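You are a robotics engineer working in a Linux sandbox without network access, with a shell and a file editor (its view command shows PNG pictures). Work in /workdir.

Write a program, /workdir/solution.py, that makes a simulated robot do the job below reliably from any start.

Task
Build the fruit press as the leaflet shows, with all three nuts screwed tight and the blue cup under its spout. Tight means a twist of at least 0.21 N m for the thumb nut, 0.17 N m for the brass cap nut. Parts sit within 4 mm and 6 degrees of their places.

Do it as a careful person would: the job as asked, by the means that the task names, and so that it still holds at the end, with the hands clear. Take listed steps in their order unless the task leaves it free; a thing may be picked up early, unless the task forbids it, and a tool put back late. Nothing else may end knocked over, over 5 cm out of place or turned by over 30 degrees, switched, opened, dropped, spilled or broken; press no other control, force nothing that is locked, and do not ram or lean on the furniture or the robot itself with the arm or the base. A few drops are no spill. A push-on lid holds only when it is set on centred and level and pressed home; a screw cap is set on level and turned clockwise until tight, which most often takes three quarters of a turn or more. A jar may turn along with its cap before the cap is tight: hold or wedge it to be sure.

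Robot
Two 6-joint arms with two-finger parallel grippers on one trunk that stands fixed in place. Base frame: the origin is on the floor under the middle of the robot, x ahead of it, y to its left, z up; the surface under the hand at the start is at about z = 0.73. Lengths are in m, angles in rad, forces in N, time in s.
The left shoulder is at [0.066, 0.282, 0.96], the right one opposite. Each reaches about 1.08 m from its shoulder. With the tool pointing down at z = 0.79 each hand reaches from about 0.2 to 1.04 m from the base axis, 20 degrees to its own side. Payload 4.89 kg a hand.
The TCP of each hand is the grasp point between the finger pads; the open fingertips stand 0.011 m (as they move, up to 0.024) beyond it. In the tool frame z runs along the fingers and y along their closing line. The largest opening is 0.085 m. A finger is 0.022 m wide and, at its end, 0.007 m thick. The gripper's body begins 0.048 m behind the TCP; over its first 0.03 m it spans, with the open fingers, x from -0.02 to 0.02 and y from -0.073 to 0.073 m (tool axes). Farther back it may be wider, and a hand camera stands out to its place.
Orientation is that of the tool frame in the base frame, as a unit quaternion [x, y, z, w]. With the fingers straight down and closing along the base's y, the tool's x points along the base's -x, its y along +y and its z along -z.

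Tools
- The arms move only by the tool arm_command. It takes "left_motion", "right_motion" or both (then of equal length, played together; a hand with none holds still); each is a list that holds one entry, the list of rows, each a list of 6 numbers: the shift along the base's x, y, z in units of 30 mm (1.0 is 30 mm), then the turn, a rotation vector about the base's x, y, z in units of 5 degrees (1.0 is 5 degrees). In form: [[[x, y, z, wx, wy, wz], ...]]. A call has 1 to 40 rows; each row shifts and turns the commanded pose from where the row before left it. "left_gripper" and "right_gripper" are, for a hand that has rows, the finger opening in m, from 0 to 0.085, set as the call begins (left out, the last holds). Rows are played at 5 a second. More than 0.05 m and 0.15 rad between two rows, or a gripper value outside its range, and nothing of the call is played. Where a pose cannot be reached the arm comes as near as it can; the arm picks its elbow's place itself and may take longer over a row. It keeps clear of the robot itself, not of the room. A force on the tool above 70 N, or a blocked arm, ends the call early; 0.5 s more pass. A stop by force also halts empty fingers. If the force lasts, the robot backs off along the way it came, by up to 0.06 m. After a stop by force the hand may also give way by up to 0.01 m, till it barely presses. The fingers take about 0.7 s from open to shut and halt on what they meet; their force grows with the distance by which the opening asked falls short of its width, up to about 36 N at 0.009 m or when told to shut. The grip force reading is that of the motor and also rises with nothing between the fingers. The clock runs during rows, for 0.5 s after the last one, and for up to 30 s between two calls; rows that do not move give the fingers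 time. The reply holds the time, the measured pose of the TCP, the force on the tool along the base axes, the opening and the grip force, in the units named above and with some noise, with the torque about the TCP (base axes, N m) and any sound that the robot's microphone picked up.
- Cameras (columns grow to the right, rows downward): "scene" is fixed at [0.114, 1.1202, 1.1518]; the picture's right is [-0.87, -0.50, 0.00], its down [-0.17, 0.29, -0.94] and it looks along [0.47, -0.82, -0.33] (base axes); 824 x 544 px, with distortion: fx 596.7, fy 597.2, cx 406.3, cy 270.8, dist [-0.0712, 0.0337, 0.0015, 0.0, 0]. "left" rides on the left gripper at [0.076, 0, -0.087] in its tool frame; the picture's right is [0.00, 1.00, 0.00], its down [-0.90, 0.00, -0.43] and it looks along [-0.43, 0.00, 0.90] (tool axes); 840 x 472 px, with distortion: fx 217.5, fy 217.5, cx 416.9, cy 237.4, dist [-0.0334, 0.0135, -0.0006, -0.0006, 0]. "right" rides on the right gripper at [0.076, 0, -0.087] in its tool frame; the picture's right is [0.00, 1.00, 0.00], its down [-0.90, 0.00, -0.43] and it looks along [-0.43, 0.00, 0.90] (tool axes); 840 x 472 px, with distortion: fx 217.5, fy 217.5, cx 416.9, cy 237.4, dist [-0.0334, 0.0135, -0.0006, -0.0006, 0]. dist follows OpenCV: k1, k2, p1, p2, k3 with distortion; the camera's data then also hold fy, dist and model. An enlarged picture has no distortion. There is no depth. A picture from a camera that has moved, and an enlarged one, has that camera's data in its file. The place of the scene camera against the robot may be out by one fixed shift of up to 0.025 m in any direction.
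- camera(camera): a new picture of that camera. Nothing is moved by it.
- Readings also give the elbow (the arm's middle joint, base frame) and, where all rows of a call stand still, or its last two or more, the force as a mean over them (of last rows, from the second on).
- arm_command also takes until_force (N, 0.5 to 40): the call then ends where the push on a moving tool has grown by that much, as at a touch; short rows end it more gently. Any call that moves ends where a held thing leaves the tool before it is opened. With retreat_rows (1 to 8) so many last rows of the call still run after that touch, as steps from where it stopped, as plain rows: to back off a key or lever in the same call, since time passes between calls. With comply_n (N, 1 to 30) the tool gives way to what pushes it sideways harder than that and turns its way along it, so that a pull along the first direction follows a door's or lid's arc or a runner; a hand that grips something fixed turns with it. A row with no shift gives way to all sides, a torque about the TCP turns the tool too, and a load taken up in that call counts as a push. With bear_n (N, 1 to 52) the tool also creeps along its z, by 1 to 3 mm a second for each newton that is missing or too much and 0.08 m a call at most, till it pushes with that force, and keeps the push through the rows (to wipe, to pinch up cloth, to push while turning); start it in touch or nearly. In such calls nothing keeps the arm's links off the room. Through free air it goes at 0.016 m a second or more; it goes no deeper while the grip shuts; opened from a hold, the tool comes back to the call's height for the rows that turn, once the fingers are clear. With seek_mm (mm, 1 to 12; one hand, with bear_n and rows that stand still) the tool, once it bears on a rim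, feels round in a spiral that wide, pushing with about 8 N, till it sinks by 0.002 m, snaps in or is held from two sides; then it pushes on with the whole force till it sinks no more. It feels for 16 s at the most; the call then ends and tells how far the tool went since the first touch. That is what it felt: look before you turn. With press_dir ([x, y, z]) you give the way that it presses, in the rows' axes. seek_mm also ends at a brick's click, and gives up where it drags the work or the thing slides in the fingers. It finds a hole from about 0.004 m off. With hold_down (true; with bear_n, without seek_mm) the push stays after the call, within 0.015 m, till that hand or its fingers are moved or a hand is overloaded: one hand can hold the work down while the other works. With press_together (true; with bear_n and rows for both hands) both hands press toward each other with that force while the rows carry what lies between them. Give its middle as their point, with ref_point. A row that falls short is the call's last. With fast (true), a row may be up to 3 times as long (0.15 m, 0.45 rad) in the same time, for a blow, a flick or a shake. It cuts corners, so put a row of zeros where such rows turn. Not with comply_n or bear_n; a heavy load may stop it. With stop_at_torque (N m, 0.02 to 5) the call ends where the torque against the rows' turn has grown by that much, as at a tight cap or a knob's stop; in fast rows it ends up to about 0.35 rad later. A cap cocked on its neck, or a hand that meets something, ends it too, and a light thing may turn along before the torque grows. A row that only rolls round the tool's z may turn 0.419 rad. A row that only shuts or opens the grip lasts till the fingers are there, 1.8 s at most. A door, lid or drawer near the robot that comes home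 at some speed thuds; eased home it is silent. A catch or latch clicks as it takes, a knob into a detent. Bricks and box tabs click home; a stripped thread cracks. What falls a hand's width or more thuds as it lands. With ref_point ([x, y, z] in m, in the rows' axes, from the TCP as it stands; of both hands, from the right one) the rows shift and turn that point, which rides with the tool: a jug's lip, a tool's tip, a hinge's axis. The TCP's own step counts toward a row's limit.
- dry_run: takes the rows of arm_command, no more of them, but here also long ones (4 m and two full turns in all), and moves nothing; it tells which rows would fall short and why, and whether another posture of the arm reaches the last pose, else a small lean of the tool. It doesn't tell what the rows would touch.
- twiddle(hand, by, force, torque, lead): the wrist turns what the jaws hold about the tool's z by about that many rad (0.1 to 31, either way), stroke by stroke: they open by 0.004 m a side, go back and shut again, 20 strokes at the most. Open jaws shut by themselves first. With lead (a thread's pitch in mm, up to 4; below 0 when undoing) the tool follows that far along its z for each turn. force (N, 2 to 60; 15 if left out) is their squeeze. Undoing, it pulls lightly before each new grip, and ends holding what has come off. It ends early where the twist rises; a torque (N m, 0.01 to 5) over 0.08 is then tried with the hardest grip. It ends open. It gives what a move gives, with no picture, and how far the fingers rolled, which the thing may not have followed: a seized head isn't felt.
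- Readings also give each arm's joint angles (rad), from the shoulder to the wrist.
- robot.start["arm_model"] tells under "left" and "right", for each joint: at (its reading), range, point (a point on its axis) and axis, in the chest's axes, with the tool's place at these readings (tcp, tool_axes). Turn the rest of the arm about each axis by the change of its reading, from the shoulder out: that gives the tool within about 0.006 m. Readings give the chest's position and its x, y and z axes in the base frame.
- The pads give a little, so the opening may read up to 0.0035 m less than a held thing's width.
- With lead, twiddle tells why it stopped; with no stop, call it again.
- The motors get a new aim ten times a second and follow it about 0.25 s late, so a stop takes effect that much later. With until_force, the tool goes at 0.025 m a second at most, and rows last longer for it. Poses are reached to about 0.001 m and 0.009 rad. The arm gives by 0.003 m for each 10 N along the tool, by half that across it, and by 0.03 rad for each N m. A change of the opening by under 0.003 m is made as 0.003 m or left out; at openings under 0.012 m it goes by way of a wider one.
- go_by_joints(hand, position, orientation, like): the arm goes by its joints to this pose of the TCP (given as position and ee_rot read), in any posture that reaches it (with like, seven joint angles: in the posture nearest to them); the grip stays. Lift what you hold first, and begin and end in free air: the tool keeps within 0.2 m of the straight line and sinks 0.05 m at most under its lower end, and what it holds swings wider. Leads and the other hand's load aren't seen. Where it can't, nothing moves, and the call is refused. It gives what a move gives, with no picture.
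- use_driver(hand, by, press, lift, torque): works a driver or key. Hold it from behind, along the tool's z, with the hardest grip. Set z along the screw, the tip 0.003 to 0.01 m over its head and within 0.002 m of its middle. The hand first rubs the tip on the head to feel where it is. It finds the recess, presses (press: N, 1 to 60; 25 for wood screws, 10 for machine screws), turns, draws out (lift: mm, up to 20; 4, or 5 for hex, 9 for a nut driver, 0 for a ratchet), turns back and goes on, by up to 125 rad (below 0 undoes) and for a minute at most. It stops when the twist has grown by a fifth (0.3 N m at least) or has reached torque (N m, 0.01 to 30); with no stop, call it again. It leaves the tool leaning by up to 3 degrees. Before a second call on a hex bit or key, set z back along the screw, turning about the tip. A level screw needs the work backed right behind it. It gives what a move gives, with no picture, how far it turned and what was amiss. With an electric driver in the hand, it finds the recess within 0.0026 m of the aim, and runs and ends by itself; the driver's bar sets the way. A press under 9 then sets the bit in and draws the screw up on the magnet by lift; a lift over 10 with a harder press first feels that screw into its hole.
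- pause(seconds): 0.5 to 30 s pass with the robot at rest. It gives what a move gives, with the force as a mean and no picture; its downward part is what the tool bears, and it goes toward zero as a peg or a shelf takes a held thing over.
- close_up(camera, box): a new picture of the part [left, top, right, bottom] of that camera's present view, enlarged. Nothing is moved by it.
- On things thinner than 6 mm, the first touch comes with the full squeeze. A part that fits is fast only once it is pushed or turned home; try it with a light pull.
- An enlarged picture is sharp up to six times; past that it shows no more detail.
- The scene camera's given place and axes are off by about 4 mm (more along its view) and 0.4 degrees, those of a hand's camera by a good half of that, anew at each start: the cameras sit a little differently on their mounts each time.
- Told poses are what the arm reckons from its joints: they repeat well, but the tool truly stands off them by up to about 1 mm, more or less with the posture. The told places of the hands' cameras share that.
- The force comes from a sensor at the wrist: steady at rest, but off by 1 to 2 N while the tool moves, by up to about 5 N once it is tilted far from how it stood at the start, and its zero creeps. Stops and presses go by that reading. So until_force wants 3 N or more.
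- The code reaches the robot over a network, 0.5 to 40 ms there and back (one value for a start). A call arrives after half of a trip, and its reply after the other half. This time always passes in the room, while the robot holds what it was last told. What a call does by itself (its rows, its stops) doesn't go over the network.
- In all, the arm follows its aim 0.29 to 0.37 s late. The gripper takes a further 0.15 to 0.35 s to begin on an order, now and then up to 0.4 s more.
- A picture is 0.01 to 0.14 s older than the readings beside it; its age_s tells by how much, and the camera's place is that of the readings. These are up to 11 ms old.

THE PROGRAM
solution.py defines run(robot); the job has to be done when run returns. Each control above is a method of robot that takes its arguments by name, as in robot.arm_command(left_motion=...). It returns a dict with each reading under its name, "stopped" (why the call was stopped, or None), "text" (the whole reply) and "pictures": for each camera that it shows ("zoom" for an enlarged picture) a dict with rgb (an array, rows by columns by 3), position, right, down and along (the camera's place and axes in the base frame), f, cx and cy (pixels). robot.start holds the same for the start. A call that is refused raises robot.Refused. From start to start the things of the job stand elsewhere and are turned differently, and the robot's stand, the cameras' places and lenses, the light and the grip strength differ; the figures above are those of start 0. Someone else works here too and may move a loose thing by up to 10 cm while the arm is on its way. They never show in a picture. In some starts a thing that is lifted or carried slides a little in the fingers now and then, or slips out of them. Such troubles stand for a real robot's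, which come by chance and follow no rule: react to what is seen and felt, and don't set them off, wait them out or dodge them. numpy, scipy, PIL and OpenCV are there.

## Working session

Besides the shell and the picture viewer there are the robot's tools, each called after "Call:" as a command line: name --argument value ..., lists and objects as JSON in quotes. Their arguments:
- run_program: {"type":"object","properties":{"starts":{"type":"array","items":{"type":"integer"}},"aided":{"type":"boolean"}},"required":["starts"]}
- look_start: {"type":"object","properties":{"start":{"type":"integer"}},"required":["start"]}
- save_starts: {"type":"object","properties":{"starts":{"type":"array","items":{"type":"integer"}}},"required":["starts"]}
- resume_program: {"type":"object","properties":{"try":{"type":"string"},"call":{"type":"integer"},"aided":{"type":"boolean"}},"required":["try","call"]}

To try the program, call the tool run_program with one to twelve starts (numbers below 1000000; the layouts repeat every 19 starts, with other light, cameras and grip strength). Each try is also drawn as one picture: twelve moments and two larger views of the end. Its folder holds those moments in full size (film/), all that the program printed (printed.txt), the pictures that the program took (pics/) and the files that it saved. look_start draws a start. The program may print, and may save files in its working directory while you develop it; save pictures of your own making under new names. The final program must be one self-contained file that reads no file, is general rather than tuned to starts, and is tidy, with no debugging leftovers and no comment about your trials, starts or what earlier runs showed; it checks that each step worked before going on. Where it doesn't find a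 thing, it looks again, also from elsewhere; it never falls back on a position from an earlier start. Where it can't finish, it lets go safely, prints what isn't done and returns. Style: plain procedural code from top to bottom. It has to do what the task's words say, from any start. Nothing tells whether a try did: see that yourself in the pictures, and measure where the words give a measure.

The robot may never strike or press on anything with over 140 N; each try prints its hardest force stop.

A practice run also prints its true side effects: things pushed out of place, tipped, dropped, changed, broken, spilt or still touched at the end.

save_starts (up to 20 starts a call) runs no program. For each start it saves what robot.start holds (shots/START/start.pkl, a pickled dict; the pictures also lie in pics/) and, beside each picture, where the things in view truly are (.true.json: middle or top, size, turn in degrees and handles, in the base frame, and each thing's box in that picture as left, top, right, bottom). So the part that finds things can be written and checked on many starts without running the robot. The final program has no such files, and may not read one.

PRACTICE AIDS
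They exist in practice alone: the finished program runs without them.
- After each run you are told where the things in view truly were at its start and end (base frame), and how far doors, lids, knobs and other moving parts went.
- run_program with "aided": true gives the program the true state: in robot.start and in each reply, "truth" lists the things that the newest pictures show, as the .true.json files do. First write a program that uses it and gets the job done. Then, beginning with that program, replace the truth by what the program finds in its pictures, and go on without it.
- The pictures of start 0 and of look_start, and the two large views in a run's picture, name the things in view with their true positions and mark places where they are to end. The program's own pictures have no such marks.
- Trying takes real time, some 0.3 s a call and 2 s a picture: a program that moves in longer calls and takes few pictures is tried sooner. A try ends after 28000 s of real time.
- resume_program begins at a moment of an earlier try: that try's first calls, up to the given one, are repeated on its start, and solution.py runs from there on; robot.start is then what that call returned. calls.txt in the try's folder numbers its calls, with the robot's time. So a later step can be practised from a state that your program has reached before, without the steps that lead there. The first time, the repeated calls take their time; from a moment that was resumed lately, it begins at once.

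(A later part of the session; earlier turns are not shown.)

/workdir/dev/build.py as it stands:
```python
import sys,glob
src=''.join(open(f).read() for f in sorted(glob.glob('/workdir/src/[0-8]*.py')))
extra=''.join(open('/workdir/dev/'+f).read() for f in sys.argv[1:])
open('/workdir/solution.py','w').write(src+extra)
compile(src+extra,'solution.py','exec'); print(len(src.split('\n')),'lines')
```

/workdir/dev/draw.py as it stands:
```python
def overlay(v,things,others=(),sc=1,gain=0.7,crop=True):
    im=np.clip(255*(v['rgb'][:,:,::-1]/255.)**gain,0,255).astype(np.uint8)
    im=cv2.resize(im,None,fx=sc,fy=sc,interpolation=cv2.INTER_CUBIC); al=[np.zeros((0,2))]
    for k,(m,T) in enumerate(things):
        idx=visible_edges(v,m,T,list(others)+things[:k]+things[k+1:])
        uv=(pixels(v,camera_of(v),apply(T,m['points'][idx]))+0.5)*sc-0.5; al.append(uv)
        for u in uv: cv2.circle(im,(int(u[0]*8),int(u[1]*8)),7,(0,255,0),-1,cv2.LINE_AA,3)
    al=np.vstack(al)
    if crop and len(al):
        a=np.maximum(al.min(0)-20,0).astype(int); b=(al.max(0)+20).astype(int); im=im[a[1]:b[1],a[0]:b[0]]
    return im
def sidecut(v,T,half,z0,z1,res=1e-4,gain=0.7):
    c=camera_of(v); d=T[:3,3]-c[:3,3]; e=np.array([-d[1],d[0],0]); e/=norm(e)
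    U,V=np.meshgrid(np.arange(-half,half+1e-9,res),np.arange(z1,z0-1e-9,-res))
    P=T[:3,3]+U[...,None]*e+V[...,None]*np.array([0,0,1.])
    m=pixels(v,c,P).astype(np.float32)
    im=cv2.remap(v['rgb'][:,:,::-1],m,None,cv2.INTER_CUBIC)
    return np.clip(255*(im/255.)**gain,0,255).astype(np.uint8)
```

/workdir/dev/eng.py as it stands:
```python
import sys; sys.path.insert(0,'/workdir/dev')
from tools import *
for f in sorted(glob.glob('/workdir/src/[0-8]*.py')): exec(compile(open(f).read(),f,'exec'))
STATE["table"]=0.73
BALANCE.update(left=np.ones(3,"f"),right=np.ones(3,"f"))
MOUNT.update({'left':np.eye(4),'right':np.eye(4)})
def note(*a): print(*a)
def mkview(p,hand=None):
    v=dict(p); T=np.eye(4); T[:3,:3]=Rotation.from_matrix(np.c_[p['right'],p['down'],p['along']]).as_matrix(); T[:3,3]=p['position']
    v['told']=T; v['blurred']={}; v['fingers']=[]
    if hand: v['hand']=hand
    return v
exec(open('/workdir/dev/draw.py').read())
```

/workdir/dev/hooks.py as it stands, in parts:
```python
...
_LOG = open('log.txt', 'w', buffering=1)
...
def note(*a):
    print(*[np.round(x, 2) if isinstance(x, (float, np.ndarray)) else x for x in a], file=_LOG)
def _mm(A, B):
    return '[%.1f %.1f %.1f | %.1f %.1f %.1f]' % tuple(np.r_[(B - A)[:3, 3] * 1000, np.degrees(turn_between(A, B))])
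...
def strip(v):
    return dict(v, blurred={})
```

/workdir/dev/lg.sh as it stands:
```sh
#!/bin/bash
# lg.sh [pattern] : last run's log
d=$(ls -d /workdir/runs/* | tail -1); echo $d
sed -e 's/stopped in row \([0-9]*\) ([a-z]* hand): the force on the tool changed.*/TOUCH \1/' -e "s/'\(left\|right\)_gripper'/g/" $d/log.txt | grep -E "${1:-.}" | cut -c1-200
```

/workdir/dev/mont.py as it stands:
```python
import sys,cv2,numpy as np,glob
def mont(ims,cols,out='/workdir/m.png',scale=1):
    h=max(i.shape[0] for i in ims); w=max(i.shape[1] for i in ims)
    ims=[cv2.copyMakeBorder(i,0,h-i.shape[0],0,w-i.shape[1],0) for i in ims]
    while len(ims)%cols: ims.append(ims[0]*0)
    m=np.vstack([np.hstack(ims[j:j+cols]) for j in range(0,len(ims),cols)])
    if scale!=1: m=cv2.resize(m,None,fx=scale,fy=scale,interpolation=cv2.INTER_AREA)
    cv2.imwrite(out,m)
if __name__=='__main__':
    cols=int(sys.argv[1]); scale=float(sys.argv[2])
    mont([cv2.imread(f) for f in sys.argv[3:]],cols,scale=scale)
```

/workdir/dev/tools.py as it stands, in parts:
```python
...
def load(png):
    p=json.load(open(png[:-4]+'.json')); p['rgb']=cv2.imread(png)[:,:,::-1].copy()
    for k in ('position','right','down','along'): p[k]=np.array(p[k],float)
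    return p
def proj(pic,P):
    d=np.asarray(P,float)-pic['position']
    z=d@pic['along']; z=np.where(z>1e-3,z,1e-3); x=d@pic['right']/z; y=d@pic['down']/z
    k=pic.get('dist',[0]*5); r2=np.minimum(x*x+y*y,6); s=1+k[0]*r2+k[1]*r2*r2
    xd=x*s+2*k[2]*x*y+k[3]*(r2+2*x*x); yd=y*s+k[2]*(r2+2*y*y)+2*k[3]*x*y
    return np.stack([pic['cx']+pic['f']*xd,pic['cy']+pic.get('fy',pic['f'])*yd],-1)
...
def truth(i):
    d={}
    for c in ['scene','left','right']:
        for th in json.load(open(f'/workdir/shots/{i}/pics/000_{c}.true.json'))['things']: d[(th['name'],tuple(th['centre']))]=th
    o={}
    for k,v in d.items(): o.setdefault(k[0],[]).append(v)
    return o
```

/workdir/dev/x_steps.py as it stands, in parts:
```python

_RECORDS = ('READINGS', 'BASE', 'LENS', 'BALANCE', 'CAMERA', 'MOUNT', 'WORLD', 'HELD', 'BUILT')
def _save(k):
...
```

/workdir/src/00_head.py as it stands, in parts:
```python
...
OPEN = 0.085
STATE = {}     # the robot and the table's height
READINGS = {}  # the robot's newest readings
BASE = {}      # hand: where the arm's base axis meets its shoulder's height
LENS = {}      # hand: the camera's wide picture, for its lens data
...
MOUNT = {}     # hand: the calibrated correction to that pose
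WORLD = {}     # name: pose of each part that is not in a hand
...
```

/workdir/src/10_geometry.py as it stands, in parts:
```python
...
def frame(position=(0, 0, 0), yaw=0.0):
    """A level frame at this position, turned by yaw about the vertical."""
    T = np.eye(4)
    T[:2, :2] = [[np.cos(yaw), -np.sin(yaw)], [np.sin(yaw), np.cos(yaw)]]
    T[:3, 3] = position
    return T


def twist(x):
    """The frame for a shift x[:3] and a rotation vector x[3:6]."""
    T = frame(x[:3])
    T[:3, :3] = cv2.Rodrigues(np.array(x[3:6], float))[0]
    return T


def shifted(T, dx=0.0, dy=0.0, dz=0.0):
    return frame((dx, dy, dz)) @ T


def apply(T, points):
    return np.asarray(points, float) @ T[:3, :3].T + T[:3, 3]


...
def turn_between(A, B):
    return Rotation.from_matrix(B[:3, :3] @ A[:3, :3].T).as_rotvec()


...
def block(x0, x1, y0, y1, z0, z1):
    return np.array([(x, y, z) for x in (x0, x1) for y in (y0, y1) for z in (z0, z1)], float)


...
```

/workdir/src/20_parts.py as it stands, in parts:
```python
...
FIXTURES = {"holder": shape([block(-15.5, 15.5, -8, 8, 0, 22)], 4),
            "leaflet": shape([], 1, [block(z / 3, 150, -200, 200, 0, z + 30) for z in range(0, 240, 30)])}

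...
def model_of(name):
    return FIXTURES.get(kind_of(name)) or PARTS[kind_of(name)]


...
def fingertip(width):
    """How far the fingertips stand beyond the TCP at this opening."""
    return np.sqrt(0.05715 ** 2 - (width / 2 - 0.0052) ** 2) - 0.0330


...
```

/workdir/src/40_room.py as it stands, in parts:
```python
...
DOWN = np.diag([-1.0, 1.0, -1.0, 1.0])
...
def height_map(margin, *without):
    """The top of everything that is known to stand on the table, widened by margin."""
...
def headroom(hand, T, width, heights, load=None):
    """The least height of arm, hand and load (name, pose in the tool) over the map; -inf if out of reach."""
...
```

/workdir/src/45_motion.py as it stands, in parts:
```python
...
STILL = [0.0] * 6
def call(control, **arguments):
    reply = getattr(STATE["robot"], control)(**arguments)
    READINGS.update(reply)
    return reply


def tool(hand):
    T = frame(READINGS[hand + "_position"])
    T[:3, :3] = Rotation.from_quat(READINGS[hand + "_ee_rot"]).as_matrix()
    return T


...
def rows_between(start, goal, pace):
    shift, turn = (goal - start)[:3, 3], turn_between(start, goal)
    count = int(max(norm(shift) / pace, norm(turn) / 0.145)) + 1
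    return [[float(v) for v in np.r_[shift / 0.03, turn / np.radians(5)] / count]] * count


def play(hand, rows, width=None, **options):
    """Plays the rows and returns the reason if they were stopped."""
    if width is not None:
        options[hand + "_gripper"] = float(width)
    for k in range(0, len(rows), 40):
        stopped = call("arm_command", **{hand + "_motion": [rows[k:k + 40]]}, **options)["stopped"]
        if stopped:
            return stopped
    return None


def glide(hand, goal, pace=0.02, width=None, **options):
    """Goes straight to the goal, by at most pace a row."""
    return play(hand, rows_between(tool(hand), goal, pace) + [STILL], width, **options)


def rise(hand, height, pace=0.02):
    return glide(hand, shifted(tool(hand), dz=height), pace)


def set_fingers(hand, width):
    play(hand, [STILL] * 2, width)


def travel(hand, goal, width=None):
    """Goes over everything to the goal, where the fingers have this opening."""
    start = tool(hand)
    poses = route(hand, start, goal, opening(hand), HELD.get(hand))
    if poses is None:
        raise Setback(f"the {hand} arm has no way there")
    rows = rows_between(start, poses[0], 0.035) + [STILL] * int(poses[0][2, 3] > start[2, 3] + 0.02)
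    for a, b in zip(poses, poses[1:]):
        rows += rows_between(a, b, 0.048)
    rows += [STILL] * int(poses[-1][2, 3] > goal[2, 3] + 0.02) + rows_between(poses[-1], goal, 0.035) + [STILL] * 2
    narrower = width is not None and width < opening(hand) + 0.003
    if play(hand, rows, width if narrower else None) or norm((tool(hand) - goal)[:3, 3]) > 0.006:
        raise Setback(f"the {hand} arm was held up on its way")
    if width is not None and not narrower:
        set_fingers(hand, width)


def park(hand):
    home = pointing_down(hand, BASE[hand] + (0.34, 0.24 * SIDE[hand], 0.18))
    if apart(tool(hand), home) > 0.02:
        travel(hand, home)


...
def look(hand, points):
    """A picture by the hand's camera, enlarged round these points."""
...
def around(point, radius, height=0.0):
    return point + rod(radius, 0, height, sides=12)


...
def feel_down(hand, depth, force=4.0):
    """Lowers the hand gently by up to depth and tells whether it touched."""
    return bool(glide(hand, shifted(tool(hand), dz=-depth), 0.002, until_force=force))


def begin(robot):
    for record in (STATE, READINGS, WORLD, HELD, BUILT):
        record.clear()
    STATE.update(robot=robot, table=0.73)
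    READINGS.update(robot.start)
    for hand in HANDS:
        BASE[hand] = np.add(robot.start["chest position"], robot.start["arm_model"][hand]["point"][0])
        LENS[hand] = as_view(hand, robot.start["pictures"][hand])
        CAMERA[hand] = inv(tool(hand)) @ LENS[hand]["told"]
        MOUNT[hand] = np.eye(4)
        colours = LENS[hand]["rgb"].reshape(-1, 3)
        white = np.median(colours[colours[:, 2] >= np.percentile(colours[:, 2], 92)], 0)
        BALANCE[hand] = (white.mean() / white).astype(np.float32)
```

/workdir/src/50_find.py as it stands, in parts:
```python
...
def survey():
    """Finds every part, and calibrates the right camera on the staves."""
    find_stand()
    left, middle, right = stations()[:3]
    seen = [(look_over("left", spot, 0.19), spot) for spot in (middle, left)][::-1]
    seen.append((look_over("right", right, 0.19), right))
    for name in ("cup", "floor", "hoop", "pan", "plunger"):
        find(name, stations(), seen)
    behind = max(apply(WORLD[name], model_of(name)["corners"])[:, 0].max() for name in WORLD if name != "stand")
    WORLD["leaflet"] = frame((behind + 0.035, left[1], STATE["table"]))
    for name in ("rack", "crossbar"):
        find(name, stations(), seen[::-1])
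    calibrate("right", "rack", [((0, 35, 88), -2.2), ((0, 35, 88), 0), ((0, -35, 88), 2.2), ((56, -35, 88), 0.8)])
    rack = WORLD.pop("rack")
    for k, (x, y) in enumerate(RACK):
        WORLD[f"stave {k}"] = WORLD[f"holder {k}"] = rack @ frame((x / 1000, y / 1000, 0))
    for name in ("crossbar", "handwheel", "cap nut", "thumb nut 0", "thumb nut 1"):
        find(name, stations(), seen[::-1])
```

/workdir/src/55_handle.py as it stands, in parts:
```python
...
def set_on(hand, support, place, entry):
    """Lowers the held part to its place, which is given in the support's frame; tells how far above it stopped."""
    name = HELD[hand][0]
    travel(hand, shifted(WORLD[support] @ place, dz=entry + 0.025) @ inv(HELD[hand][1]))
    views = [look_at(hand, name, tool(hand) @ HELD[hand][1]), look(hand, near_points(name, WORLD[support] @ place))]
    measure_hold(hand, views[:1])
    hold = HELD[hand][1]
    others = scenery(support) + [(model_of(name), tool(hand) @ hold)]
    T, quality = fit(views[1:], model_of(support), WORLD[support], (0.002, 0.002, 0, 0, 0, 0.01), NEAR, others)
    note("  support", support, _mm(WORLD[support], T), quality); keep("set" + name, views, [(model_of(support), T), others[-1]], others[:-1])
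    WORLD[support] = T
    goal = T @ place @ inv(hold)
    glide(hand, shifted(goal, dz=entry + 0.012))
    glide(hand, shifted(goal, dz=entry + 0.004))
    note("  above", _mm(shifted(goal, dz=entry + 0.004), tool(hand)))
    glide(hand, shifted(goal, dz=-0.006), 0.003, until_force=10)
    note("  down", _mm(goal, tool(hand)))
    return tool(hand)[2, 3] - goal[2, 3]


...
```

```bash
cd /workdir/dev; python - <<'E'
from eng import *
from scipy.optimize import least_squares
s=load('/workdir/shots/0/pics/000_scene.png')
def on(z,uv,pic): return least_squares(lambda p:proj(pic,[p[0],p[1],z])-uv,[0.7,0.5]).x
a=on(0.73,(86,396),s); print('bottom left',a)
r=least_squares(lambda p:proj(s,[p[0],a[1],p[1]])-(1,190),[0.8,0.9]).x; print('top',r, np.degrees(np.arctan2(r[0]-a[0],r[1]-0.73)))
for i in (0,13,16):
    l=load(f'/workdir/shots/{i}/pics/000_left.png'); t=truth(i)
    uv={0:[(421,230),(588,247)],13:[(487,238),(697,240)],16:[(438,247),(600,267)]}[i]
    print(i,[on(0.73,u,l).round(3) for u in uv],'pan far',t['juice pan'][0]['centre'][0]+0.099,t['fruit press stand'][0]['centre'])
E
```

```text
bottom left [0.83621045 0.73866424]
top [0.94220638 1.00220098] 21.27609734646448
0 [array([0.74 , 0.321]), array([0.787, 0.751])] pan far 0.707 [0.53, 0.254, 0.846]
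13 [array([0.764, 0.373]), array([0.77 , 0.907])] pan far 0.696 [0.523, 0.27, 0.846]
16 [array([0.788, 0.381]), array([0.844, 0.778])] pan far 0.744 [0.543, 0.247, 0.846]
```

```bash
cd /workdir; python - <<'E'
s=open('src/20_parts.py').read()
s=s.replace("[block(z / 3, 150, -200, 200, 0, z + 30) for z in range(0, 240, 30)]","[block(0.37 * z, 200, -240, 240, 0, z + 15) for z in range(0, 280, 15)]")
open('src/20_parts.py','w').write(s)
s=open('src/50_find.py').read()
s=s.replace("behind + 0.035","behind + 0.04")
open('src/50_find.py','w').write(s)
s=open('src/00_head.py').read()
s=s.replace("BASE = {} ","AIM = {}       # hand: the commanded pose\nBASE = {} ")
open('src/00_head.py','w').write(s)
s=open('src/45_motion.py').read()
a=s.index('def play('); b=s.index('def set_fingers')
s=s[:a]+'''def play(hand, rows, width=None, **options):
    """Plays the rows, keeps track of the commanded pose, and returns the reason if they were stopped."""
    if width is not None:
        options[hand + "_gripper"] = float(width)
    for k in range(0, len(rows), 40):
        stopped = call("arm_command", **{hand + "_motion": [rows[k:k + 40]]}, **options)["stopped"]
        steps = np.array(rows[k:k + 40]) * np.repeat([0.03, np.radians(5)], 3)
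        if stopped:
            way = steps[:, :3].sum(0)
            steps *= (tool(hand) - AIM[hand])[:3, 3] @ way / max(way @ way, 1e-9)
        for step in steps:
            AIM[hand] = frame(AIM[hand][:3, 3]) @ twist(step) @ frame(-AIM[hand][:3, 3]) @ AIM[hand]
        note("      resid", _mm(AIM[hand], tool(hand)))
        if norm((tool(hand) - AIM[hand])[:3, 3]) > 0.002 or norm(turn_between(tool(hand), AIM[hand])) > 0.02:
            AIM[hand] = tool(hand)
        if stopped:
            return stopped
    return None


def glide(hand, goal, pace=0.02, width=None, **options):
    """Goes straight to the goal, by at most pace a row."""
    return play(hand, rows_between(AIM[hand], goal, pace) + [STILL], width, **options)


def rise(hand, height, pace=0.02):
    return glide(hand, shifted(AIM[hand], dz=height), pace)


'''+s[b:]
s=s.replace("    start = tool(hand)\n    poses = route","    start = AIM[hand]\n    poses = route").replace("glide(hand, shifted(tool(hand), dz=-depth)","glide(hand, shifted(AIM[hand], dz=-depth)")
s=s.replace("        BASE[hand] = np.add","        AIM[hand] = tool(hand)\n        BASE[hand] = np.add")
open('src/45_motion.py','w').write(s)
s=open('src/55_handle.py').read()
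s=s.replace("0.003, until_force=10)","0.003, until_force=4 if name == 'cup' else 10)")
open('src/55_handle.py','w').write(s)
s=open('dev/x_steps.py').read()
s=s.replace("('READINGS', 'BASE',","('READINGS', 'AIM', 'BASE',")
open('dev/x_steps.py','w').write(s)
s=open('dev/hooks.py').read()
s=s.replace("print(*[np.round(x, 2) if isinstance(x, (float, np.ndarray)) else x for x in a], file=_LOG)","""t = ' '.join(str(np.round(x, 2) if isinstance(x, (float, np.floating, np.ndarray)) else x) for x in a)
    _LOG.write(' ' + t.strip() if t.startswith('      resid') else '\\n' + t); _LOG.flush()""")
open('dev/hooks.py','w').write(s)
E
sed -i 's/the force on the tool changed\.\*/the force on the tool changed.*tool got/' dev/lg.sh
python dev/build.py hooks.py x_steps.py
```

```text
1113 lines
```

Call:
run_program --starts '[17]'

```text
start 17: the program ran to its end; ended at 142 s after 69 calls; force stops 0; side effects: none; picture: runs/012_start17/film.png
truly, at the start (base frame, m): fruit press stand middle [0.53, 0.25, 0.846], turned -92.0 degrees; tasting cup middle [0.406, 0.487, 0.762], turned -6.0 degrees; juice pan middle [0.606, 0.657, 0.746], turned -86.0 degrees; basket floor middle [0.435, 0.663, 0.745], turned -86.0 degrees; wooden stave middle [0.42, 0.047, 0.779], turned -90.0 degrees; wooden stave middle [0.42, -0.009, 0.779], turned -90.0 degrees; wooden stave middle [0.42, -0.065, 0.779], turned -90.0 degrees; wooden stave middle [0.42, -0.121, 0.779], turned -90.0 degrees; wooden stave middle [0.42, -0.177, 0.779], turned -90.0 degrees; wooden stave middle [0.49, 0.047, 0.779], turned -90.0 degrees; wooden stave middle [0.49, -0.009, 0.779], turned -90.0 degrees; wooden stave middle [0.49, -0.065, 0.779], turned -90.0 degrees; wooden stave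 middle [0.49, -0.121, 0.779], turned -90.0 degrees; wooden stave middle [0.49, -0.177, 0.779], turned -90.0 degrees; basket hoop middle [0.521, 0.494, 0.745], turned -86.0 degrees; press plunger middle [0.664, 0.498, 0.78], turned -86.0 degrees
truly, at the end (base frame, m): fruit press stand middle [0.53, 0.25, 0.846], turned -92.0 degrees; tasting cup middle [0.405, 0.253, 0.757], turned -38.0 degrees; juice pan middle [0.618, 0.624, 0.748], turned -90.0 degrees; basket floor middle [0.435, 0.663, 0.745], turned -86.0 degrees; wooden stave middle [0.42, 0.047, 0.779], turned -90.0 degrees; wooden stave middle [0.42, -0.009, 0.779], turned -90.0 degrees; wooden stave middle [0.42, -0.065, 0.779], turned -90.0 degrees; wooden stave middle [0.42, -0.121, 0.779], turned -90.0 degrees; wooden stave middle [0.42, -0.177, 0.779], turned -90.0 degrees; wooden stave middle [0.49, 0.047, 0.779], turned -90.0 degrees; wooden stave middle [0.49, -0.009, 0.779], turned -90.0 degrees; wooden stave middle [0.49, -0.065, 0.779], turned -90.0 degrees; wooden stave middle [0.49, -0.121, 0.779], turned -90.0 degrees; wooden stave middle [0.49, -0.177, 0.779], turned -90.0 degrees; basket hoop middle [0.521, 0.494, 0.745], turned -86.0 degrees; press plunger middle [0.664, 0.498, 0.78], turned -86.0 degrees
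```

```bash
/workdir/dev/lg.sh | sed -e 's/ F \[[^]]*\]//' | awk 'NR<22 || NR>34' | sed -e 's/\[0\.[0-9]*, -\?0\.[0-9]*, \([01]\.[0-9]*\)\]/z\1/'
```

```text
/workdir/runs/012_start17
    #1 11s arm r n=18  z1.1407 w 0.0852 0.1  resid [-0.9 0.4 0.6 | 0.2 0.2 -0.0]
    #2 15s arm l n=13 {g: 0.0} z0.8448 w 0.0 22.7  resid [-0.0 -0.5 0.3 | 0.0 0.0 0.2]
    #3 19s arm l n=27 {'until_force': 4.0} z0.8241 w 0.0 23.5 stopped in row 14 (left hand): the force on the tool changed by as much as was asked; the commanded p
    #4 20s arm l n=3  z0.8436 w 0.0 22.9  resid [0.2 -0.3 -0.5 | 0.0 0.0 0.2]
    #5 25s arm l n=22  z1.0219 w 0.0 22.1  resid [-0.9 -0.4 -0.1 | 0.1 0.1 0.1]
    #6 27s arm l n=2 {g: 0.06} z1.0219 w 0.06 0.2  resid [-0.9 -0.4 -0.1 | 0.0 0.0 0.1]
    #9 31s arm l n=17 {g: 0.06} z1.022 w 0.06 0.0  resid [-0.9 -0.4 0.0 | 0.0 0.0 0.0]
    #12 35s arm l n=17 {g: 0.06} z1.0221 w 0.06 0.1  resid [-0.9 -0.5 0.1 | 0.1 0.1 -0.2]
    #15 38s arm l n=12 {g: 0.06} z1.0222 w 0.06 0.0  resid [-1.1 -0.5 0.2 | -0.1 -0.2 -0.3]
    #18 44s arm l n=23 {g: 0.06} z1.0223 w 0.06 0.0  resid [-1.2 -0.5 0.3 | -0.2 -0.1 -0.1]
    #21 47s arm l n=8  z1.0609 w 0.06 0.0  resid [-0.6 -0.5 0.2 | -0.1 0.0 -0.2]
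    #22 49s arm l n=2 {g: 0.085} z1.0609 w 0.0852 0.0  resid [-0.6 -0.6 0.2 | -0.1 0.0 -0.2]
    #24 52s arm l n=13 {g: 0.085} z1.0611 w 0.0852 0.1  resid [-0.3 -0.5 0.4 | -0.2 0.1 -0.2]
    #26 55s arm l n=12  z1.1401 w 0.0852 0.1  resid [-1.1 -0.9 0.0 | 0.3 -0.1 -0.1]
    #27 61s arm r n=23 {g: 0.085} z1.0607 w 0.0852 0.1  resid [-1.1 -0.0 0.0 | 0.0 -0.1 -0.0]
    #29 72s arm r n=18 {g: 0.06} z0.8841 w 0.06 0.0  resid [-0.7 -0.3 0.4 | -0.0 -0.2 0.1]
    #32 78s arm r n=22 {g: 0.06} z0.8842 w 0.0603 0.1  resid [-1.0 -0.2 0.5 | 0.2 0.1 -0.0]
    #35 83s arm r n=22 {g: 0.06} z0.8846 w 0.0603 0.2  resid [-0.7 0.6 0.9 | -0.1 -0.1 -0.1]
    #38 87s arm r n=15 {g: 0.06} z0.8845 w 0.0603 0.1  resid [-1.0 0.2 0.8 | -0.4 0.1 -0.2]
stand z0.7307 -91.57
== cup left call 40 rolls -0.06 0.06
    #41 100s arm r n=23  z1.141 w 0.0603 0.0  resid [-0.4 1.3 0.9 | 0.1 -0.1 -0.2]
    #42 104s arm l n=13 {g: 0.076} z0.8806 w 0.0759 0.1  resid [-0.8 -0.4 -0.3 | 0.1 0.0 -0.2]
    #44 106s arm l n=7 {g: 0.076} z0.8309 w 0.0759 0.0  resid [-0.8 -0.3 0.0 | 0.1 0.0 -0.2]
  free fit cup [-0.3 -0.5 -0.2 | -0.1 0.1 -0.0] z 4.78
  level fit [-0.2 -0.4 -0.2 | 0.0 0.0 -0.0] z 4.76 0.87
    #46 107s arm l n=2  z0.8133 w 0.0759 0.1  resid [-0.9 0.1 -0.3 | 0.1 0.0 -0.2]
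  above [-0.9 0.1 -0.3 | 0.1 0.0 -0.2]
    #47 110s arm l n=7 {'until_force': 6} z0.7914 w 0.0759 0.0  resid [-0.7 -0.2 0.8 | 0.1 0.0 -0.2]
  at grip [-0.7 -0.2 0.8 | 0.1 0.0 -0.2]
    #48 112s arm l n=2 {g: 0.052} z0.7914 w 0.0567 17.1  resid [-0.6 -0.3 0.8 | 0.2 0.2 -0.2]
  gripped [-0.3 0.3 -0.1 | -0.0 0.0 0.0] 0.81
    #50 114s arm l n=5  z0.8212 w 0.0567 18.0  resid [-0.9 -0.4 0.6 | 0.2 0.2 -0.2]
    #51 117s arm l n=15  z0.8124 w 0.0567 16.5  resid [-0.3 -0.2 0.7 | -0.0 -0.0 -0.1]
  hold [0.4 -0.3 0.1 | -0.0 -0.3 0.0] 0.77 rel [-0.92 -0.15 55.97]
  support stand [0.0 0.0 0.0 | 0.0 0.0 0.0] 0.0
    #54 119s arm l n=2  z0.7992 w 0.0567 16.5  resid [-0.9 -0.6 0.5 | -0.1 -0.1 -0.1]
    #55 120s arm l n=2  z0.791 w 0.0567 16.6  resid [-0.6 -0.6 0.3 | -0.1 -0.1 -0.1]
  above [-0.6 -0.6 0.3 | -0.1 -0.1 -0.1]
    #56 121s arm l n=5 {'until_force': 4} z0.7865 w 0.0567 17.0 TOUCH 4 resid [-0.7 -0.7 0.0 | -0.1 -0.1 -0.1]
  down [-0.7 -0.7 -0.2 | -0.1 -0.1 -0.1]
    #57 123s arm l n=2 {g: 0.076} z0.7865 w 0.0759 0.1  resid [-0.7 -0.7 0.0 | -0.1 -0.1 -0.1]
    #58 125s arm l n=6  z0.8262 w 0.0759 0.1  resid [-0.4 -0.6 -0.3 | -0.1 -0.1 -0.1]
  check [-0.8 -0.7 -0.1 | -0.0 -0.0 -0.1] 0.82
STEP 1 after call 59 real 147
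== pan left call 59 rolls 1.07 1.61
    #60 131s arm l n=26 {g: 0.014} z0.854 w 0.0135 0.1  resid [-0.3 -0.1 0.3 | -0.1 0.2 0.0]
    #62 133s arm l n=8 {g: 0.014} z0.8037 w 0.0135 0.1  resid [-0.2 -0.3 -0.0 | -0.1 0.1 0.0]
  free fit pan [-3.8 4.9 -0.1 | 0.1 0.3 0.8] z 4.91
  level fit [-3.7 4.9 0.1 | 0.0 0.0 0.7] z 5.12 0.42
    #64 135s arm l n=2  z0.7872 w 0.0135 0.1  resid [-0.2 -0.0 0.4 | -0.0 0.2 -0.2]
  above [-0.2 -0.0 0.4 | -0.0 0.2 -0.2]
    #65 137s arm l n=5 {'until_force': 6} z0.7718 w 0.0135 0.0  resid [0.1 -0.2 -0.0 | -0.0 0.2 -0.2]
  at grip [0.1 -0.2 -0.0 | -0.0 0.2 -0.2]
    #66 138s arm l n=2 {g: 0.0} z0.7717 w 0.0057 27.9  resid [0.0 -0.2 -0.1 | -0.0 0.2 -0.2]
  gripped [-1.3 -0.0 -1.2 | 0.9 -0.1 -0.9] 0.4
    #68 140s arm l n=5  z0.8019 w 0.0063 28.7  resid [-0.2 -0.4 0.1 | 0.0 -0.2 -0.2]
    #69 142s arm l n=26  z0.8904 w 0.0 23.5 stopped in row 7 (left hand): the held thing left the tool; the commanded pose is now the measured one resid [2.6 11.4 
Traceback (most recent call last):
  File "solution.py", line 1161, in run
    _save(k); install(*step)
              ~~~~~~~^^^^^^^
  File "solution.py", line 1097, in install
    left = set_on(hand, support, places[k], entry)
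  File "solution.py", line 1013, in set_on
    travel(hand, shifted(WORLD[support] @ place, dz=entry + 0.025) @ inv(HELD[hand][1]))
    ~~~~~~^^^^^^^^^^^^^^^^^^^^^^^^^^^^^^^^^^^^^^^^^^^^^^^^^^^^^^^^^^^^^^^^^^^^^^^^^^^^^^
  File "solution.py", line 679, in travel
    raise Setback(f"the {hand} arm was held up on its way")
<run_path>.Setback: the left arm was held up on its way
```

```bash
cd /workdir; ls runs/012_start17/ov; python dev/mont.py 2 1 runs/012_start17/ov/*pan*
```

```text
0045_pickcup_0.jpg
0045_pickcup_1.jpg
0049_gripcup_0.jpg
0053_setcup_0.jpg
0053_setcup_1.jpg
0059_checkcup_0.jpg
0063_pickpan_0.jpg
0063_pickpan_1.jpg
0067_grippan_0.jpg
```

View /workdir/m.png

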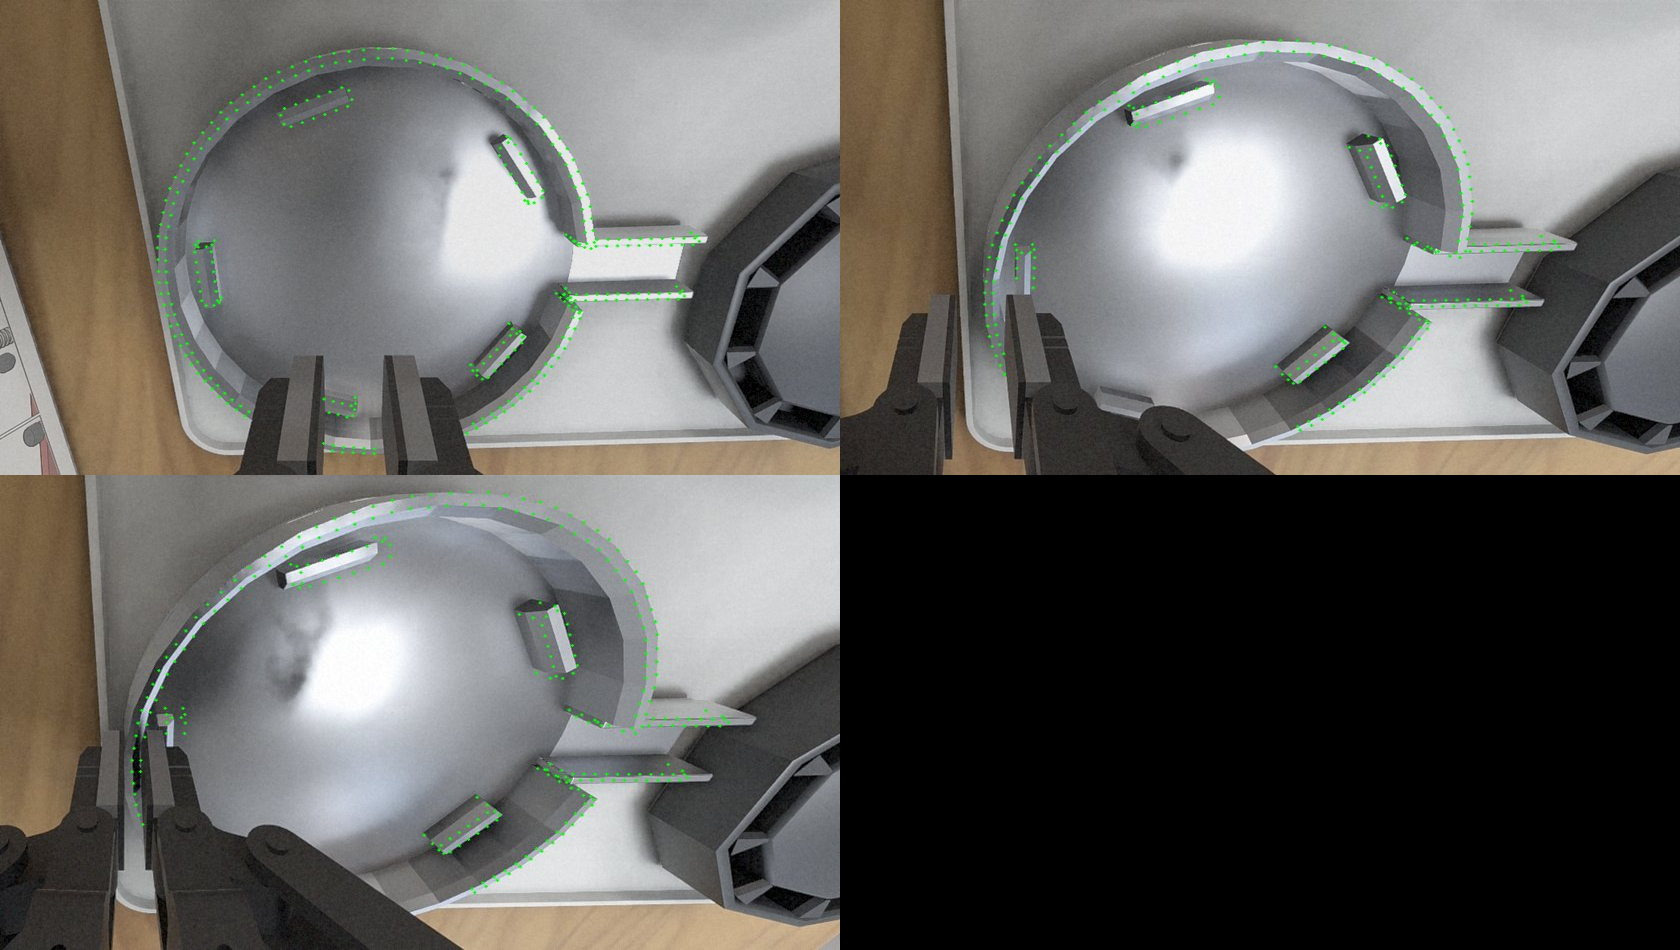

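```bash
cd /workdir/dev; cat shapefit.py; head -c 2500 fitL.py; python - <<'E'
import pickle,numpy as np
D=pickle.load(open('D17.pkl','rb'))
print(type(D),len(D)); 
for k,v in enumerate(D): print(k,[x for x in v if not isinstance(x,dict)] if isinstance(v,tuple) else (v.get('tag'),v.get('hand'),np.round(v['position'],3),np.round(v['along'],2),v['f']),end=' ; ')
E
grep -n "" /workdir/runs/012_start17/log.txt | grep -E "^[0-9]+:(table|pan|floor|hoop|thumb)"
```

```text
from eng import *
def pshape(fn,par,spacing):
    sol,plain=fn(par); m=shape(sol,spacing,plain)
    # barycentric record
    C=[np.asarray(s,float)/1000 for s in sol]; V=np.vstack(C); own=np.concatenate([[k]*len(c) for k,c in enumerate(C)])
    rec=[]
    for p,t,n1,n2 in zip(m['points'],m['tangents'],m['n1'],m['n2']):
        d=V-p; s=d@t; on=np.flatnonzero(norm(d-s[:,None]*t,axis=1)<1e-7); best=None
        for a in on[s[on]<0]:
            for b in on[s[on]>0]:
                if own[a]==own[b] and (best is None or s[b]-s[a]<best[3]): best=(a,b,-s[a]/(s[b]-s[a]),s[b]-s[a])
        rec.append(best[:3])
    m['rec']=np.array(rec); return m
def ppoints(fn,par,m):
    V=np.vstack(fn(par)[0])/1000; r=m['rec']; a=r[:,0].astype(int); b=r[:,1].astype(int)
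    return V[a]+(V[b]-V[a])*r[:,2:3]
def joint(items,hand,reaches,mount=True,pri=1.5):
    # items: dict(fn,par,free,T,views,spacing,yaw)
    for reach in reaches:
        names=[];prior=[]
        for k,it in enumerate(items):
            it['o']=len(names); names+=[(k,n) for n in ['x','y','yaw']+it['free']]; prior+=[5e-3,5e-3,0.05 if it.get('yaw',1) else 1e-6]+[pri]*len(it['free'])
        n=len(names); prior=np.array(prior+([2e-3]*3+[4e-3]*3 if mount else [1e-7]*6)); blocks=[]
        for it in items:
            m=it['m']=pshape(it['fn'],it['par'],it['spacing']); T=it['T']
            dP=[(ppoints(it['fn'],{**it['par'],f:it['par'][f]+0.01},m)) for f in it['free']]
            for v in it['views']:
                cam=camera_of(v); idx=visible_edges(v,m,T,[])
                if len(idx)<6: continue
                P=m['points'][idx]; uv,nr,step,_,off,w=measure_edges(v,apply(T,P),m['tangents'][idx]@T[:3,:3].T,reach)
                J=np.zeros((len(P),n+6)); g=lambda c,W,Q:((pixels(v,c,apply(W,Q))-uv)*nr).sum(1)
                for j,i in enumerate((0,1,5)): J[:,it['o']+j]=g(cam,T@NUDGES[i],P)/1e-5
                for j,Q in enumerate(dP): J[:,it['o']+3+j]=g(cam,T,Q[idx])/0.01
                if v['hand']==hand:
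                  for i in range(6): J[:,n+i]=g(cam@NUDGES[i],T,P)/1e-5
                blocks.append((J,off,w,np.full(len(P),5*step if step>0.6 else 2.0)))
        dx=solve_edges(*map(np.concatenate,zip(*blocks)),prior,np.zeros(n+6))
        MOUNT[hand]=MOUNT[hand]@twist(dx[n:])
        for it in items:
            o=it['o']; it['T']=it['T']@twist([dx[o],dx[o+1],0,0,0,dx[o+2]])
            for j,f in enumerate(it['free']): it['par'][f]+=dx[o+3+j]
    print('mount',np.round(MOUNT[hand][:3,3]*1000,2),np.round(turn_between(np.eye(4),MOUNT[hand])*1000,2))
    for it in items:
        it['m']=pshape(it['fn'],it['par'],it['spacing'])
        print(it['fn'].__name__,np.round(it['T'][:3,3],4),round(np.degrees(yaw_of(it['T'])),2),{k:round(float(x),2) for k,x in it['par'].items() if k in it['free']},[round(float(score([v],it['m'],it['T'])),2) for v in it['views']])
from shapefit import *
D=[mkview(d) for d in pickle.load(open('/workdir/dev/D17.pkl','rb'))]
def V(*n): return [d for d in D if d['name'] in n and d['hand']=='left']
A=lambda n,a=0,b=360:np.linspace(a,b,n+1)
def stand(p):
    plate=np.vstack([rod(p['cr'],p['z0'],p['z1'],sx*(p['hx']-p['cr']),sy*(p['hy']-p['cr']),24) for sx in(-1,1) for sy in(-1,1)])
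    s=[plate]+wall([(p['ri'],p['z1']),(p['ro'],p['z1']),(p['ro'],p['zr']),(p['ri'],p['zr'])],A(28,-90+p['gap'],270-p['gap']))
    for sx in(-1,1):
        x=sx*p['px']; s+=[rod(p['rc'],p['z1'],p['zc'],x),rod(p['rp'],p['zc'],p['zp'],x),lathe([(p['rs'],p['zp']),(p['rs'],p['zt']-1),(p['rs']-1,p['zt'])],x)]
    return s,[]
def floor(p):
    k=1/np.cos(np.pi/10)
    s=wall([(p['a2']*k,0),(p['ao']*k,0),(p['ao']*k,p['h']),(p['a1']*k,p['h']),(p['a2']*k,p['h']-4)],A(10))
    s+=[lathe([(p['ai']*k,0),(p['ai']*k,p['hi'])],sides=10)]
    return s,[lathe([(59*k,0),(59*k,4)],sides=10)]
def hoop(p): return tube(p['ri'],p['ro'],p['zi'],p['h'],A(48))+tube(p['ro']-4,p['ro'],0,p['zi'],A(48)),[]
def hoop(p): return wall([(p['ro']-4,0),(p['ro'],0),(p['ro'],p['h']),(p['ri'],p['h']),(p['ri'],p['zi'])],A(48)),[]
def pan(p):
    s=tube(p['ri'],p['ro'],0,p['h'],A(26,-90+p['g'],270-p['g']))
    for sx in(-1,1): s.append(np.array([(sx*x,-y,z+dz) for x in(p['w0'],p['w1']) for y,dz in((77,0),(p['tip'],p['dz'])) for z in(p['s0'],p['s1'])]))
    for k in range(5): s.append(turned(block(-p['lw'],p['lw'],p['l0'],p['l1'],3,p['lh']),72*k))
    return s,[rod(76,0,3)]
def plunger(p): return [rod(p['r'],0,p['h']),lathe([(p['rs'],p['h']),(p['rs'],p['hs']-2),(p['rs']-2,p['hs'])]),rod(p['rc'],p['hs'],p['hc'])],[]
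def cup(p): return wall([(p['r0'],0),(p['r1'],p['h']),(p['r1']-p['t'],p['h']),(p['r0']-p['t'],0)],A(36)),[rod(23,0,3)]
def it(fn,par,T,views,sp,fixed=(),yaw=1): return dict(fn=fn,par=par,free=[k for k in par if k not in fixed],T=T,views=views,spacing=sp,yaw=yaw)
r=np.radians
items=[it(stand,dict(cr=29,z0=56,z1=69,hx=128,hy=90,ri=79,ro=87,zr=80,gap=11,px=106,rc=12,zc=77,rp=8,zp=200,rs=4,zt=232),frame((0.53,0.25,0.73),r(-92)),V('stand','post'),5,('zt',)),
 it(floor,dict(ao=60,a1=58,a2=55,h=21,ai=45,hi=21),frame((0.435,0.663,0.735),r(-86)),V('floor'),4,('h',)),
 it(hoop,dict(ri=46,ro=61.5,h=20,zi=14),frame((0.521,0.494,0.735)),V('hoop'),4,('h',),yaw=0),
 it(pan,dict(ri=75,ro=78,h=22,g=9,w0=9.5,w1=12,tip=120,dz=0,s0=0,s1=14,lw=12,l0=61,l1=66,lh=10),frame((0.627,0.6585,0.735),r(-86)),V('pan'),4,('h',)),
 it(plunger,dict(r=42.5,h=16,rs=16,hs=89,rc=12<class 'list'> 55
0 (None, 'left', array([0.53 , 0.25 , 1.087]), array([ 0.43, -0.  , -0.9 ]), 386.4) ; 1 (None, 'left', array([0.53 , 0.25 , 1.087]), array([ 0.43, -0.  , -0.9 ]), 1247.6) ; 2 (None, 'left', array([0.53 , 0.25 , 1.087]), array([ 0.43, -0.  , -0.9 ]), 1254.4) ; 3 (None, 'left', array([0.585, 0.658, 1.087]), array([ 0.43, -0.  , -0.9 ]), 558.3) ; 4 (None, 'left', array([0.435, 0.663, 1.087]), array([ 0.43, -0.  , -0.9 ]), 916.7) ; 5 (None, 'left', array([0.522, 0.494, 1.087]), array([ 0.43, -0.  , -0.9 ]), 916.7) ; 6 (None, 'left', array([0.664, 0.498, 1.087]), array([ 0.43, -0.  , -0.9 ]), 1007.9) ; 7 (None, 'left', array([0.406, 0.488, 1.087]), array([ 0.43, -0.  , -0.9 ]), 1201.3) ; 8 (None, 'left', array([0.311, 0.25 , 1.088]), array([-0.01,  0.43, -0.9 ]), 312.1) ; 9 (None, 'left', array([0.311, 0.25 , 1.088]), array([-0.01,  0.43, -0.9 ]), 1264.6) ; 10 (None, 'left', array([0.311, 0.25 , 1.088]), array([-0.01,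  0.43, -0.9 ]), 1188.9) ; 11 (None, 'left', array([0.363, 0.658, 1.087]), array([ 0.01,  0.43, -0.9 ]), 450.0) ; 12 (None, 'left', array([0.215, 0.663, 1.087]), array([-0.  ,  0.43, -0.9 ]), 731.7) ; 13 (None, 'left', array([0.301, 0.495, 1.087]), array([-0.  ,  0.43, -0.9 ]), 731.7) ; 14 (None, 'left', array([0.445, 0.498, 1.087]), array([-0.  ,  0.43, -0.9 ]), 806.5) ; 15 (None, 'left', array([0.185, 0.488, 1.088]), array([ 0.  ,  0.43, -0.9 ]), 955.0) ; 16 (None, 'left', array([0.244, 0.443, 1.088]), array([-0.09,  0.42, -0.9 ]), 389.5) ; 17 (None, 'left', array([0.244, 0.443, 1.088]), array([-0.09,  0.42, -0.9 ]), 1188.9) ; 18 (None, 'left', array([0.244, 0.443, 1.088]), array([-0.08,  0.42, -0.9 ]), 1183.5) ; 19 (None, 'left', array([0.585, 0.657, 1.088]), array([-0.42,  0.11, -0.9 ]), 558.3) ; 20 (None, 'left', array([0.435, 0.663, 1.087]), array([-0.42,  0.11, -0.9 ]), 915.9) ; 21 (None, 'left', array([0.52 , 0.494, 1.087]), array([-0.42,  0.11, -0.9 ]), 916.7) ; 22 (None, 'left', array([0.664, 0.499, 1.088]), array([-0.41,  0.11, -0.9 ]), 1009.0) ; 23 (None, 'left', array([0.406, 0.486, 1.086]), array([-0.42,  0.11, -0.9 ]), 1201.3) ; 24 (None, 'left', array([0.631, 0.248, 1.088]), array([-0.01, -0.43, -0.9 ]), 389.9) ; 25 (None, 'left', array([0.631, 0.248, 1.088]), array([-0.01, -0.43, -0.9 ]), 1232.8) ; 26 (None, 'left', array([0.631, 0.248, 1.088]), array([-0.01, -0.43, -0.9 ]), 1256.2) ; 27 (None, 'left', array([0.684, 0.658, 1.087]), array([ 0.  , -0.43, -0.9 ]), 560.0) ; 28 (None, 'left', array([0.535, 0.663, 1.088]), array([ 0.  , -0.43, -0.9 ]), 915.1) ; 29 (None, 'left', array([0.621, 0.494, 1.087]), array([-0.01, -0.43, -0.9 ]), 915.1) ; 30 (None, 'left', array([0.764, 0.498, 1.087]), array([-0.01, -0.43, -0.9 ]), 1005.0) ; 31 (None, 'left', array([0.505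, 0.487, 1.087]), array([ 0.  , -0.43, -0.9 ]), 1194.4) ; 32 (None, 'right', array([ 0.679, -0.064,  1.036]), array([ 0.43, -0.  , -0.9 ]), 593.2) ; 33 (None, 'right', array([0.595, 0.02 , 1.076]), array([ 0.43, -0.  , -0.9 ]), 1007.9) ; 34 (None, 'right', array([ 0.569, -0.13 ,  1.036]), array([ 0.43, -0.  , -0.9 ]), 839.0) ; 35 (None, 'right', array([ 0.454, -0.065,  1.036]), array([ 0.43, -0.  , -0.9 ]), 671.2) ; 36 (None, 'right', array([ 0.479, -0.064,  1.036]), array([ 0.  ,  0.43, -0.9 ]), 475.5) ; 37 (None, 'right', array([0.395, 0.021, 1.076]), array([-0.  ,  0.43, -0.9 ]), 806.7) ; 38 (None, 'right', array([ 0.369, -0.129,  1.036]), array([-0.  ,  0.43, -0.9 ]), 673.5) ; 39 (None, 'right', array([ 0.253, -0.064,  1.035]), array([ 0.  ,  0.43, -0.9 ]), 541.2) ; 40 (None, 'right', array([ 0.68 , -0.064,  1.037]), array([-0.42,  0.11, -0.9 ]), 591.1) ; 41 (None, 'right', array([0.594, 0.022, 1.076]), array([-0.41,  0.1 , -0.9 ]), 1009.0) ; 42 (None, 'right', array([ 0.568, -0.13 ,  1.036]), array([-0.41,  0.12, -0.9 ]), 839.9) ; 43 (None, 'right', array([ 0.454, -0.065,  1.036]), array([-0.42,  0.11, -0.9 ]), 671.2) ; 44 (None, 'right', array([ 0.578, -0.066,  1.036]), array([-0.01, -0.43, -0.9 ]), 592.2) ; 45 (None, 'right', array([0.494, 0.021, 1.076]), array([-0.  , -0.43, -0.9 ]), 1002.1) ; 46 (None, 'right', array([ 0.469, -0.13 ,  1.035]), array([ 0.  , -0.43, -0.9 ]), 837.9) ; 47 (None, 'right', array([ 0.354, -0.065,  1.036]), array([ 0.  , -0.43, -0.9 ]), 669.9) ; 48 (None, 'right', array([ 0.49 , -0.299,  0.836]), array([ 0.82,  0.  , -0.57]), 421.0) ; 49 (None, 'right', array([ 0.659, -0.451,  0.816]), array([-0.  ,  0.87, -0.49]), 1007.0) ; 50 (None, 'right', array([ 0.659, -0.451,  0.816]), array([-0.  ,  0.87, -0.49]), 1007.7) ; 51 (None, 'right', array([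 0.659, -0.451,  0.816]), array([-0.  ,  0.87, -0.49]), 715.0) ; 52 (None, 'right', array([ 0.659, -0.451,  0.816]), array([-0.  ,  0.87, -0.49]), 1240.3) ; 53 (None, 'right', array([ 0.659, -0.451,  0.816]), array([-0.  ,  0.87, -0.49]), 717.0) ; 54 (None, 'left', array([0.624, 0.519, 1.055]), array([ 0.65,  0.  , -0.76]), 1276.3) ; 23:floor [0.4347, 0.6635, 0.7357] 22.17
24:hoop [0.5214, 0.4941, 0.7357] 0.0
25:pan [0.6303, 0.6536, 0.7357] -87.25
31:thumb nut 0 [0.5319, -0.1648, 0.7357] 0.0
32:thumb nut 1 [0.7123, -0.0686, 0.7357] 0.0
33:table 730.69 [-2.1 -0.5 2.0 | 0.2 -0.1 0.1] [0.9 2.7 -7.0 | -0.1 -0.0 -0.2]
```

```bash
cd /workdir; python - <<'E'
s=open('src/45_motion.py').read()
s=s.replace('''            AIM[hand] = tool(hand)
        if stopped:
''','''            AIM[hand] = tool(hand)
        elif not stopped and steps.any():
            AIM[hand][:3, 3] += (tool(hand) - AIM[hand])[:3, 3] / 2
        if stopped:
''')
open('src/45_motion.py','w').write(s)
E
cat > dev/x_shapes.py <<'E'

_RECORDS = ('AIM', 'BASE', 'LENS', 'BALANCE', 'CAMERA', 'MOUNT', 'WORLD', 'HELD')
def run(robot):
    d = _pk.load(open('/workdir/runs/012_start17/state00.pkl', 'rb'))
    for n in _RECORDS: globals()[n].update(d[n])
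    STATE.update(d['STATE'], robot=robot); READINGS.update(robot.start)
    park('right'); D=[]; h='left'
    WORLD['pan']=frame((0.6266,0.6585,0.7357),np.radians(-86.5))
    def shot(tag,pts):
        v=strip(look(h,pts)); v['name']=tag; D.append(v)
    for name,det in (('pan',[(0,-98,10),(0,70,12),(40,-57,12)]),('floor',[(0,52,20),(0,-52,20)]),('hoop',[])):
        T=WORLD[name]
        for yaw,z,lean in ((0,0.12,0),(1.5,0.09,0),(-1.5,0.09,0),(2.6,0.2,0),(0.3,0.12,0.6),(1.2,0.14,0.6)):
            G=frame(T[:3,3]+(0,0,z),yaw)@frame((0.02 if not lean else -0.08,0,0))@twist([0,0,0,0,-lean,0])@DOWN
            if headroom(h,G,OPEN,height_map(0.005))<0: note('skip',name,yaw); continue
            try: travel(h,G,OPEN)
            except Setback as e: note(e); continue
            shot(name,apply(T,model_of(name)['corners']))
            for p in det: shot(name+'+',around(apply(T,np.divide(p,1000))-(0,0,0.01),0.028,0.02))
    _pk.dump(dict(D=D,MOUNT=dict(MOUNT),WORLD=dict(WORLD),table=STATE['table']),open('/workdir/dev/S17.pkl','wb'))
    for name,p,top in (('pan',(0,0),3),('pan',(0,76),22),('pan',(0,-105),14),('floor',(0,0),21),('floor',(0,57),21),('hoop',(0,0),0),('hoop',(53,0),20),('plunger',(0,0),91),('cup',(0,27),54)):
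        P=apply(WORLD[name],np.r_[p,top]/1000)
        travel(h,frame(P+(0,0,0.024+0.012),0 if name=='pan' and p[1]>=0 else 0.0)@DOWN,0)
        feel_down(h,0.024,3); note('TOUCH',name,p,(tool(h)[2,3]-fingertip(0)-0.7357)*1000); rise(h,0.02)
E
python dev/build.py hooks.py x_shapes.py
```

```text
1115 lines
```

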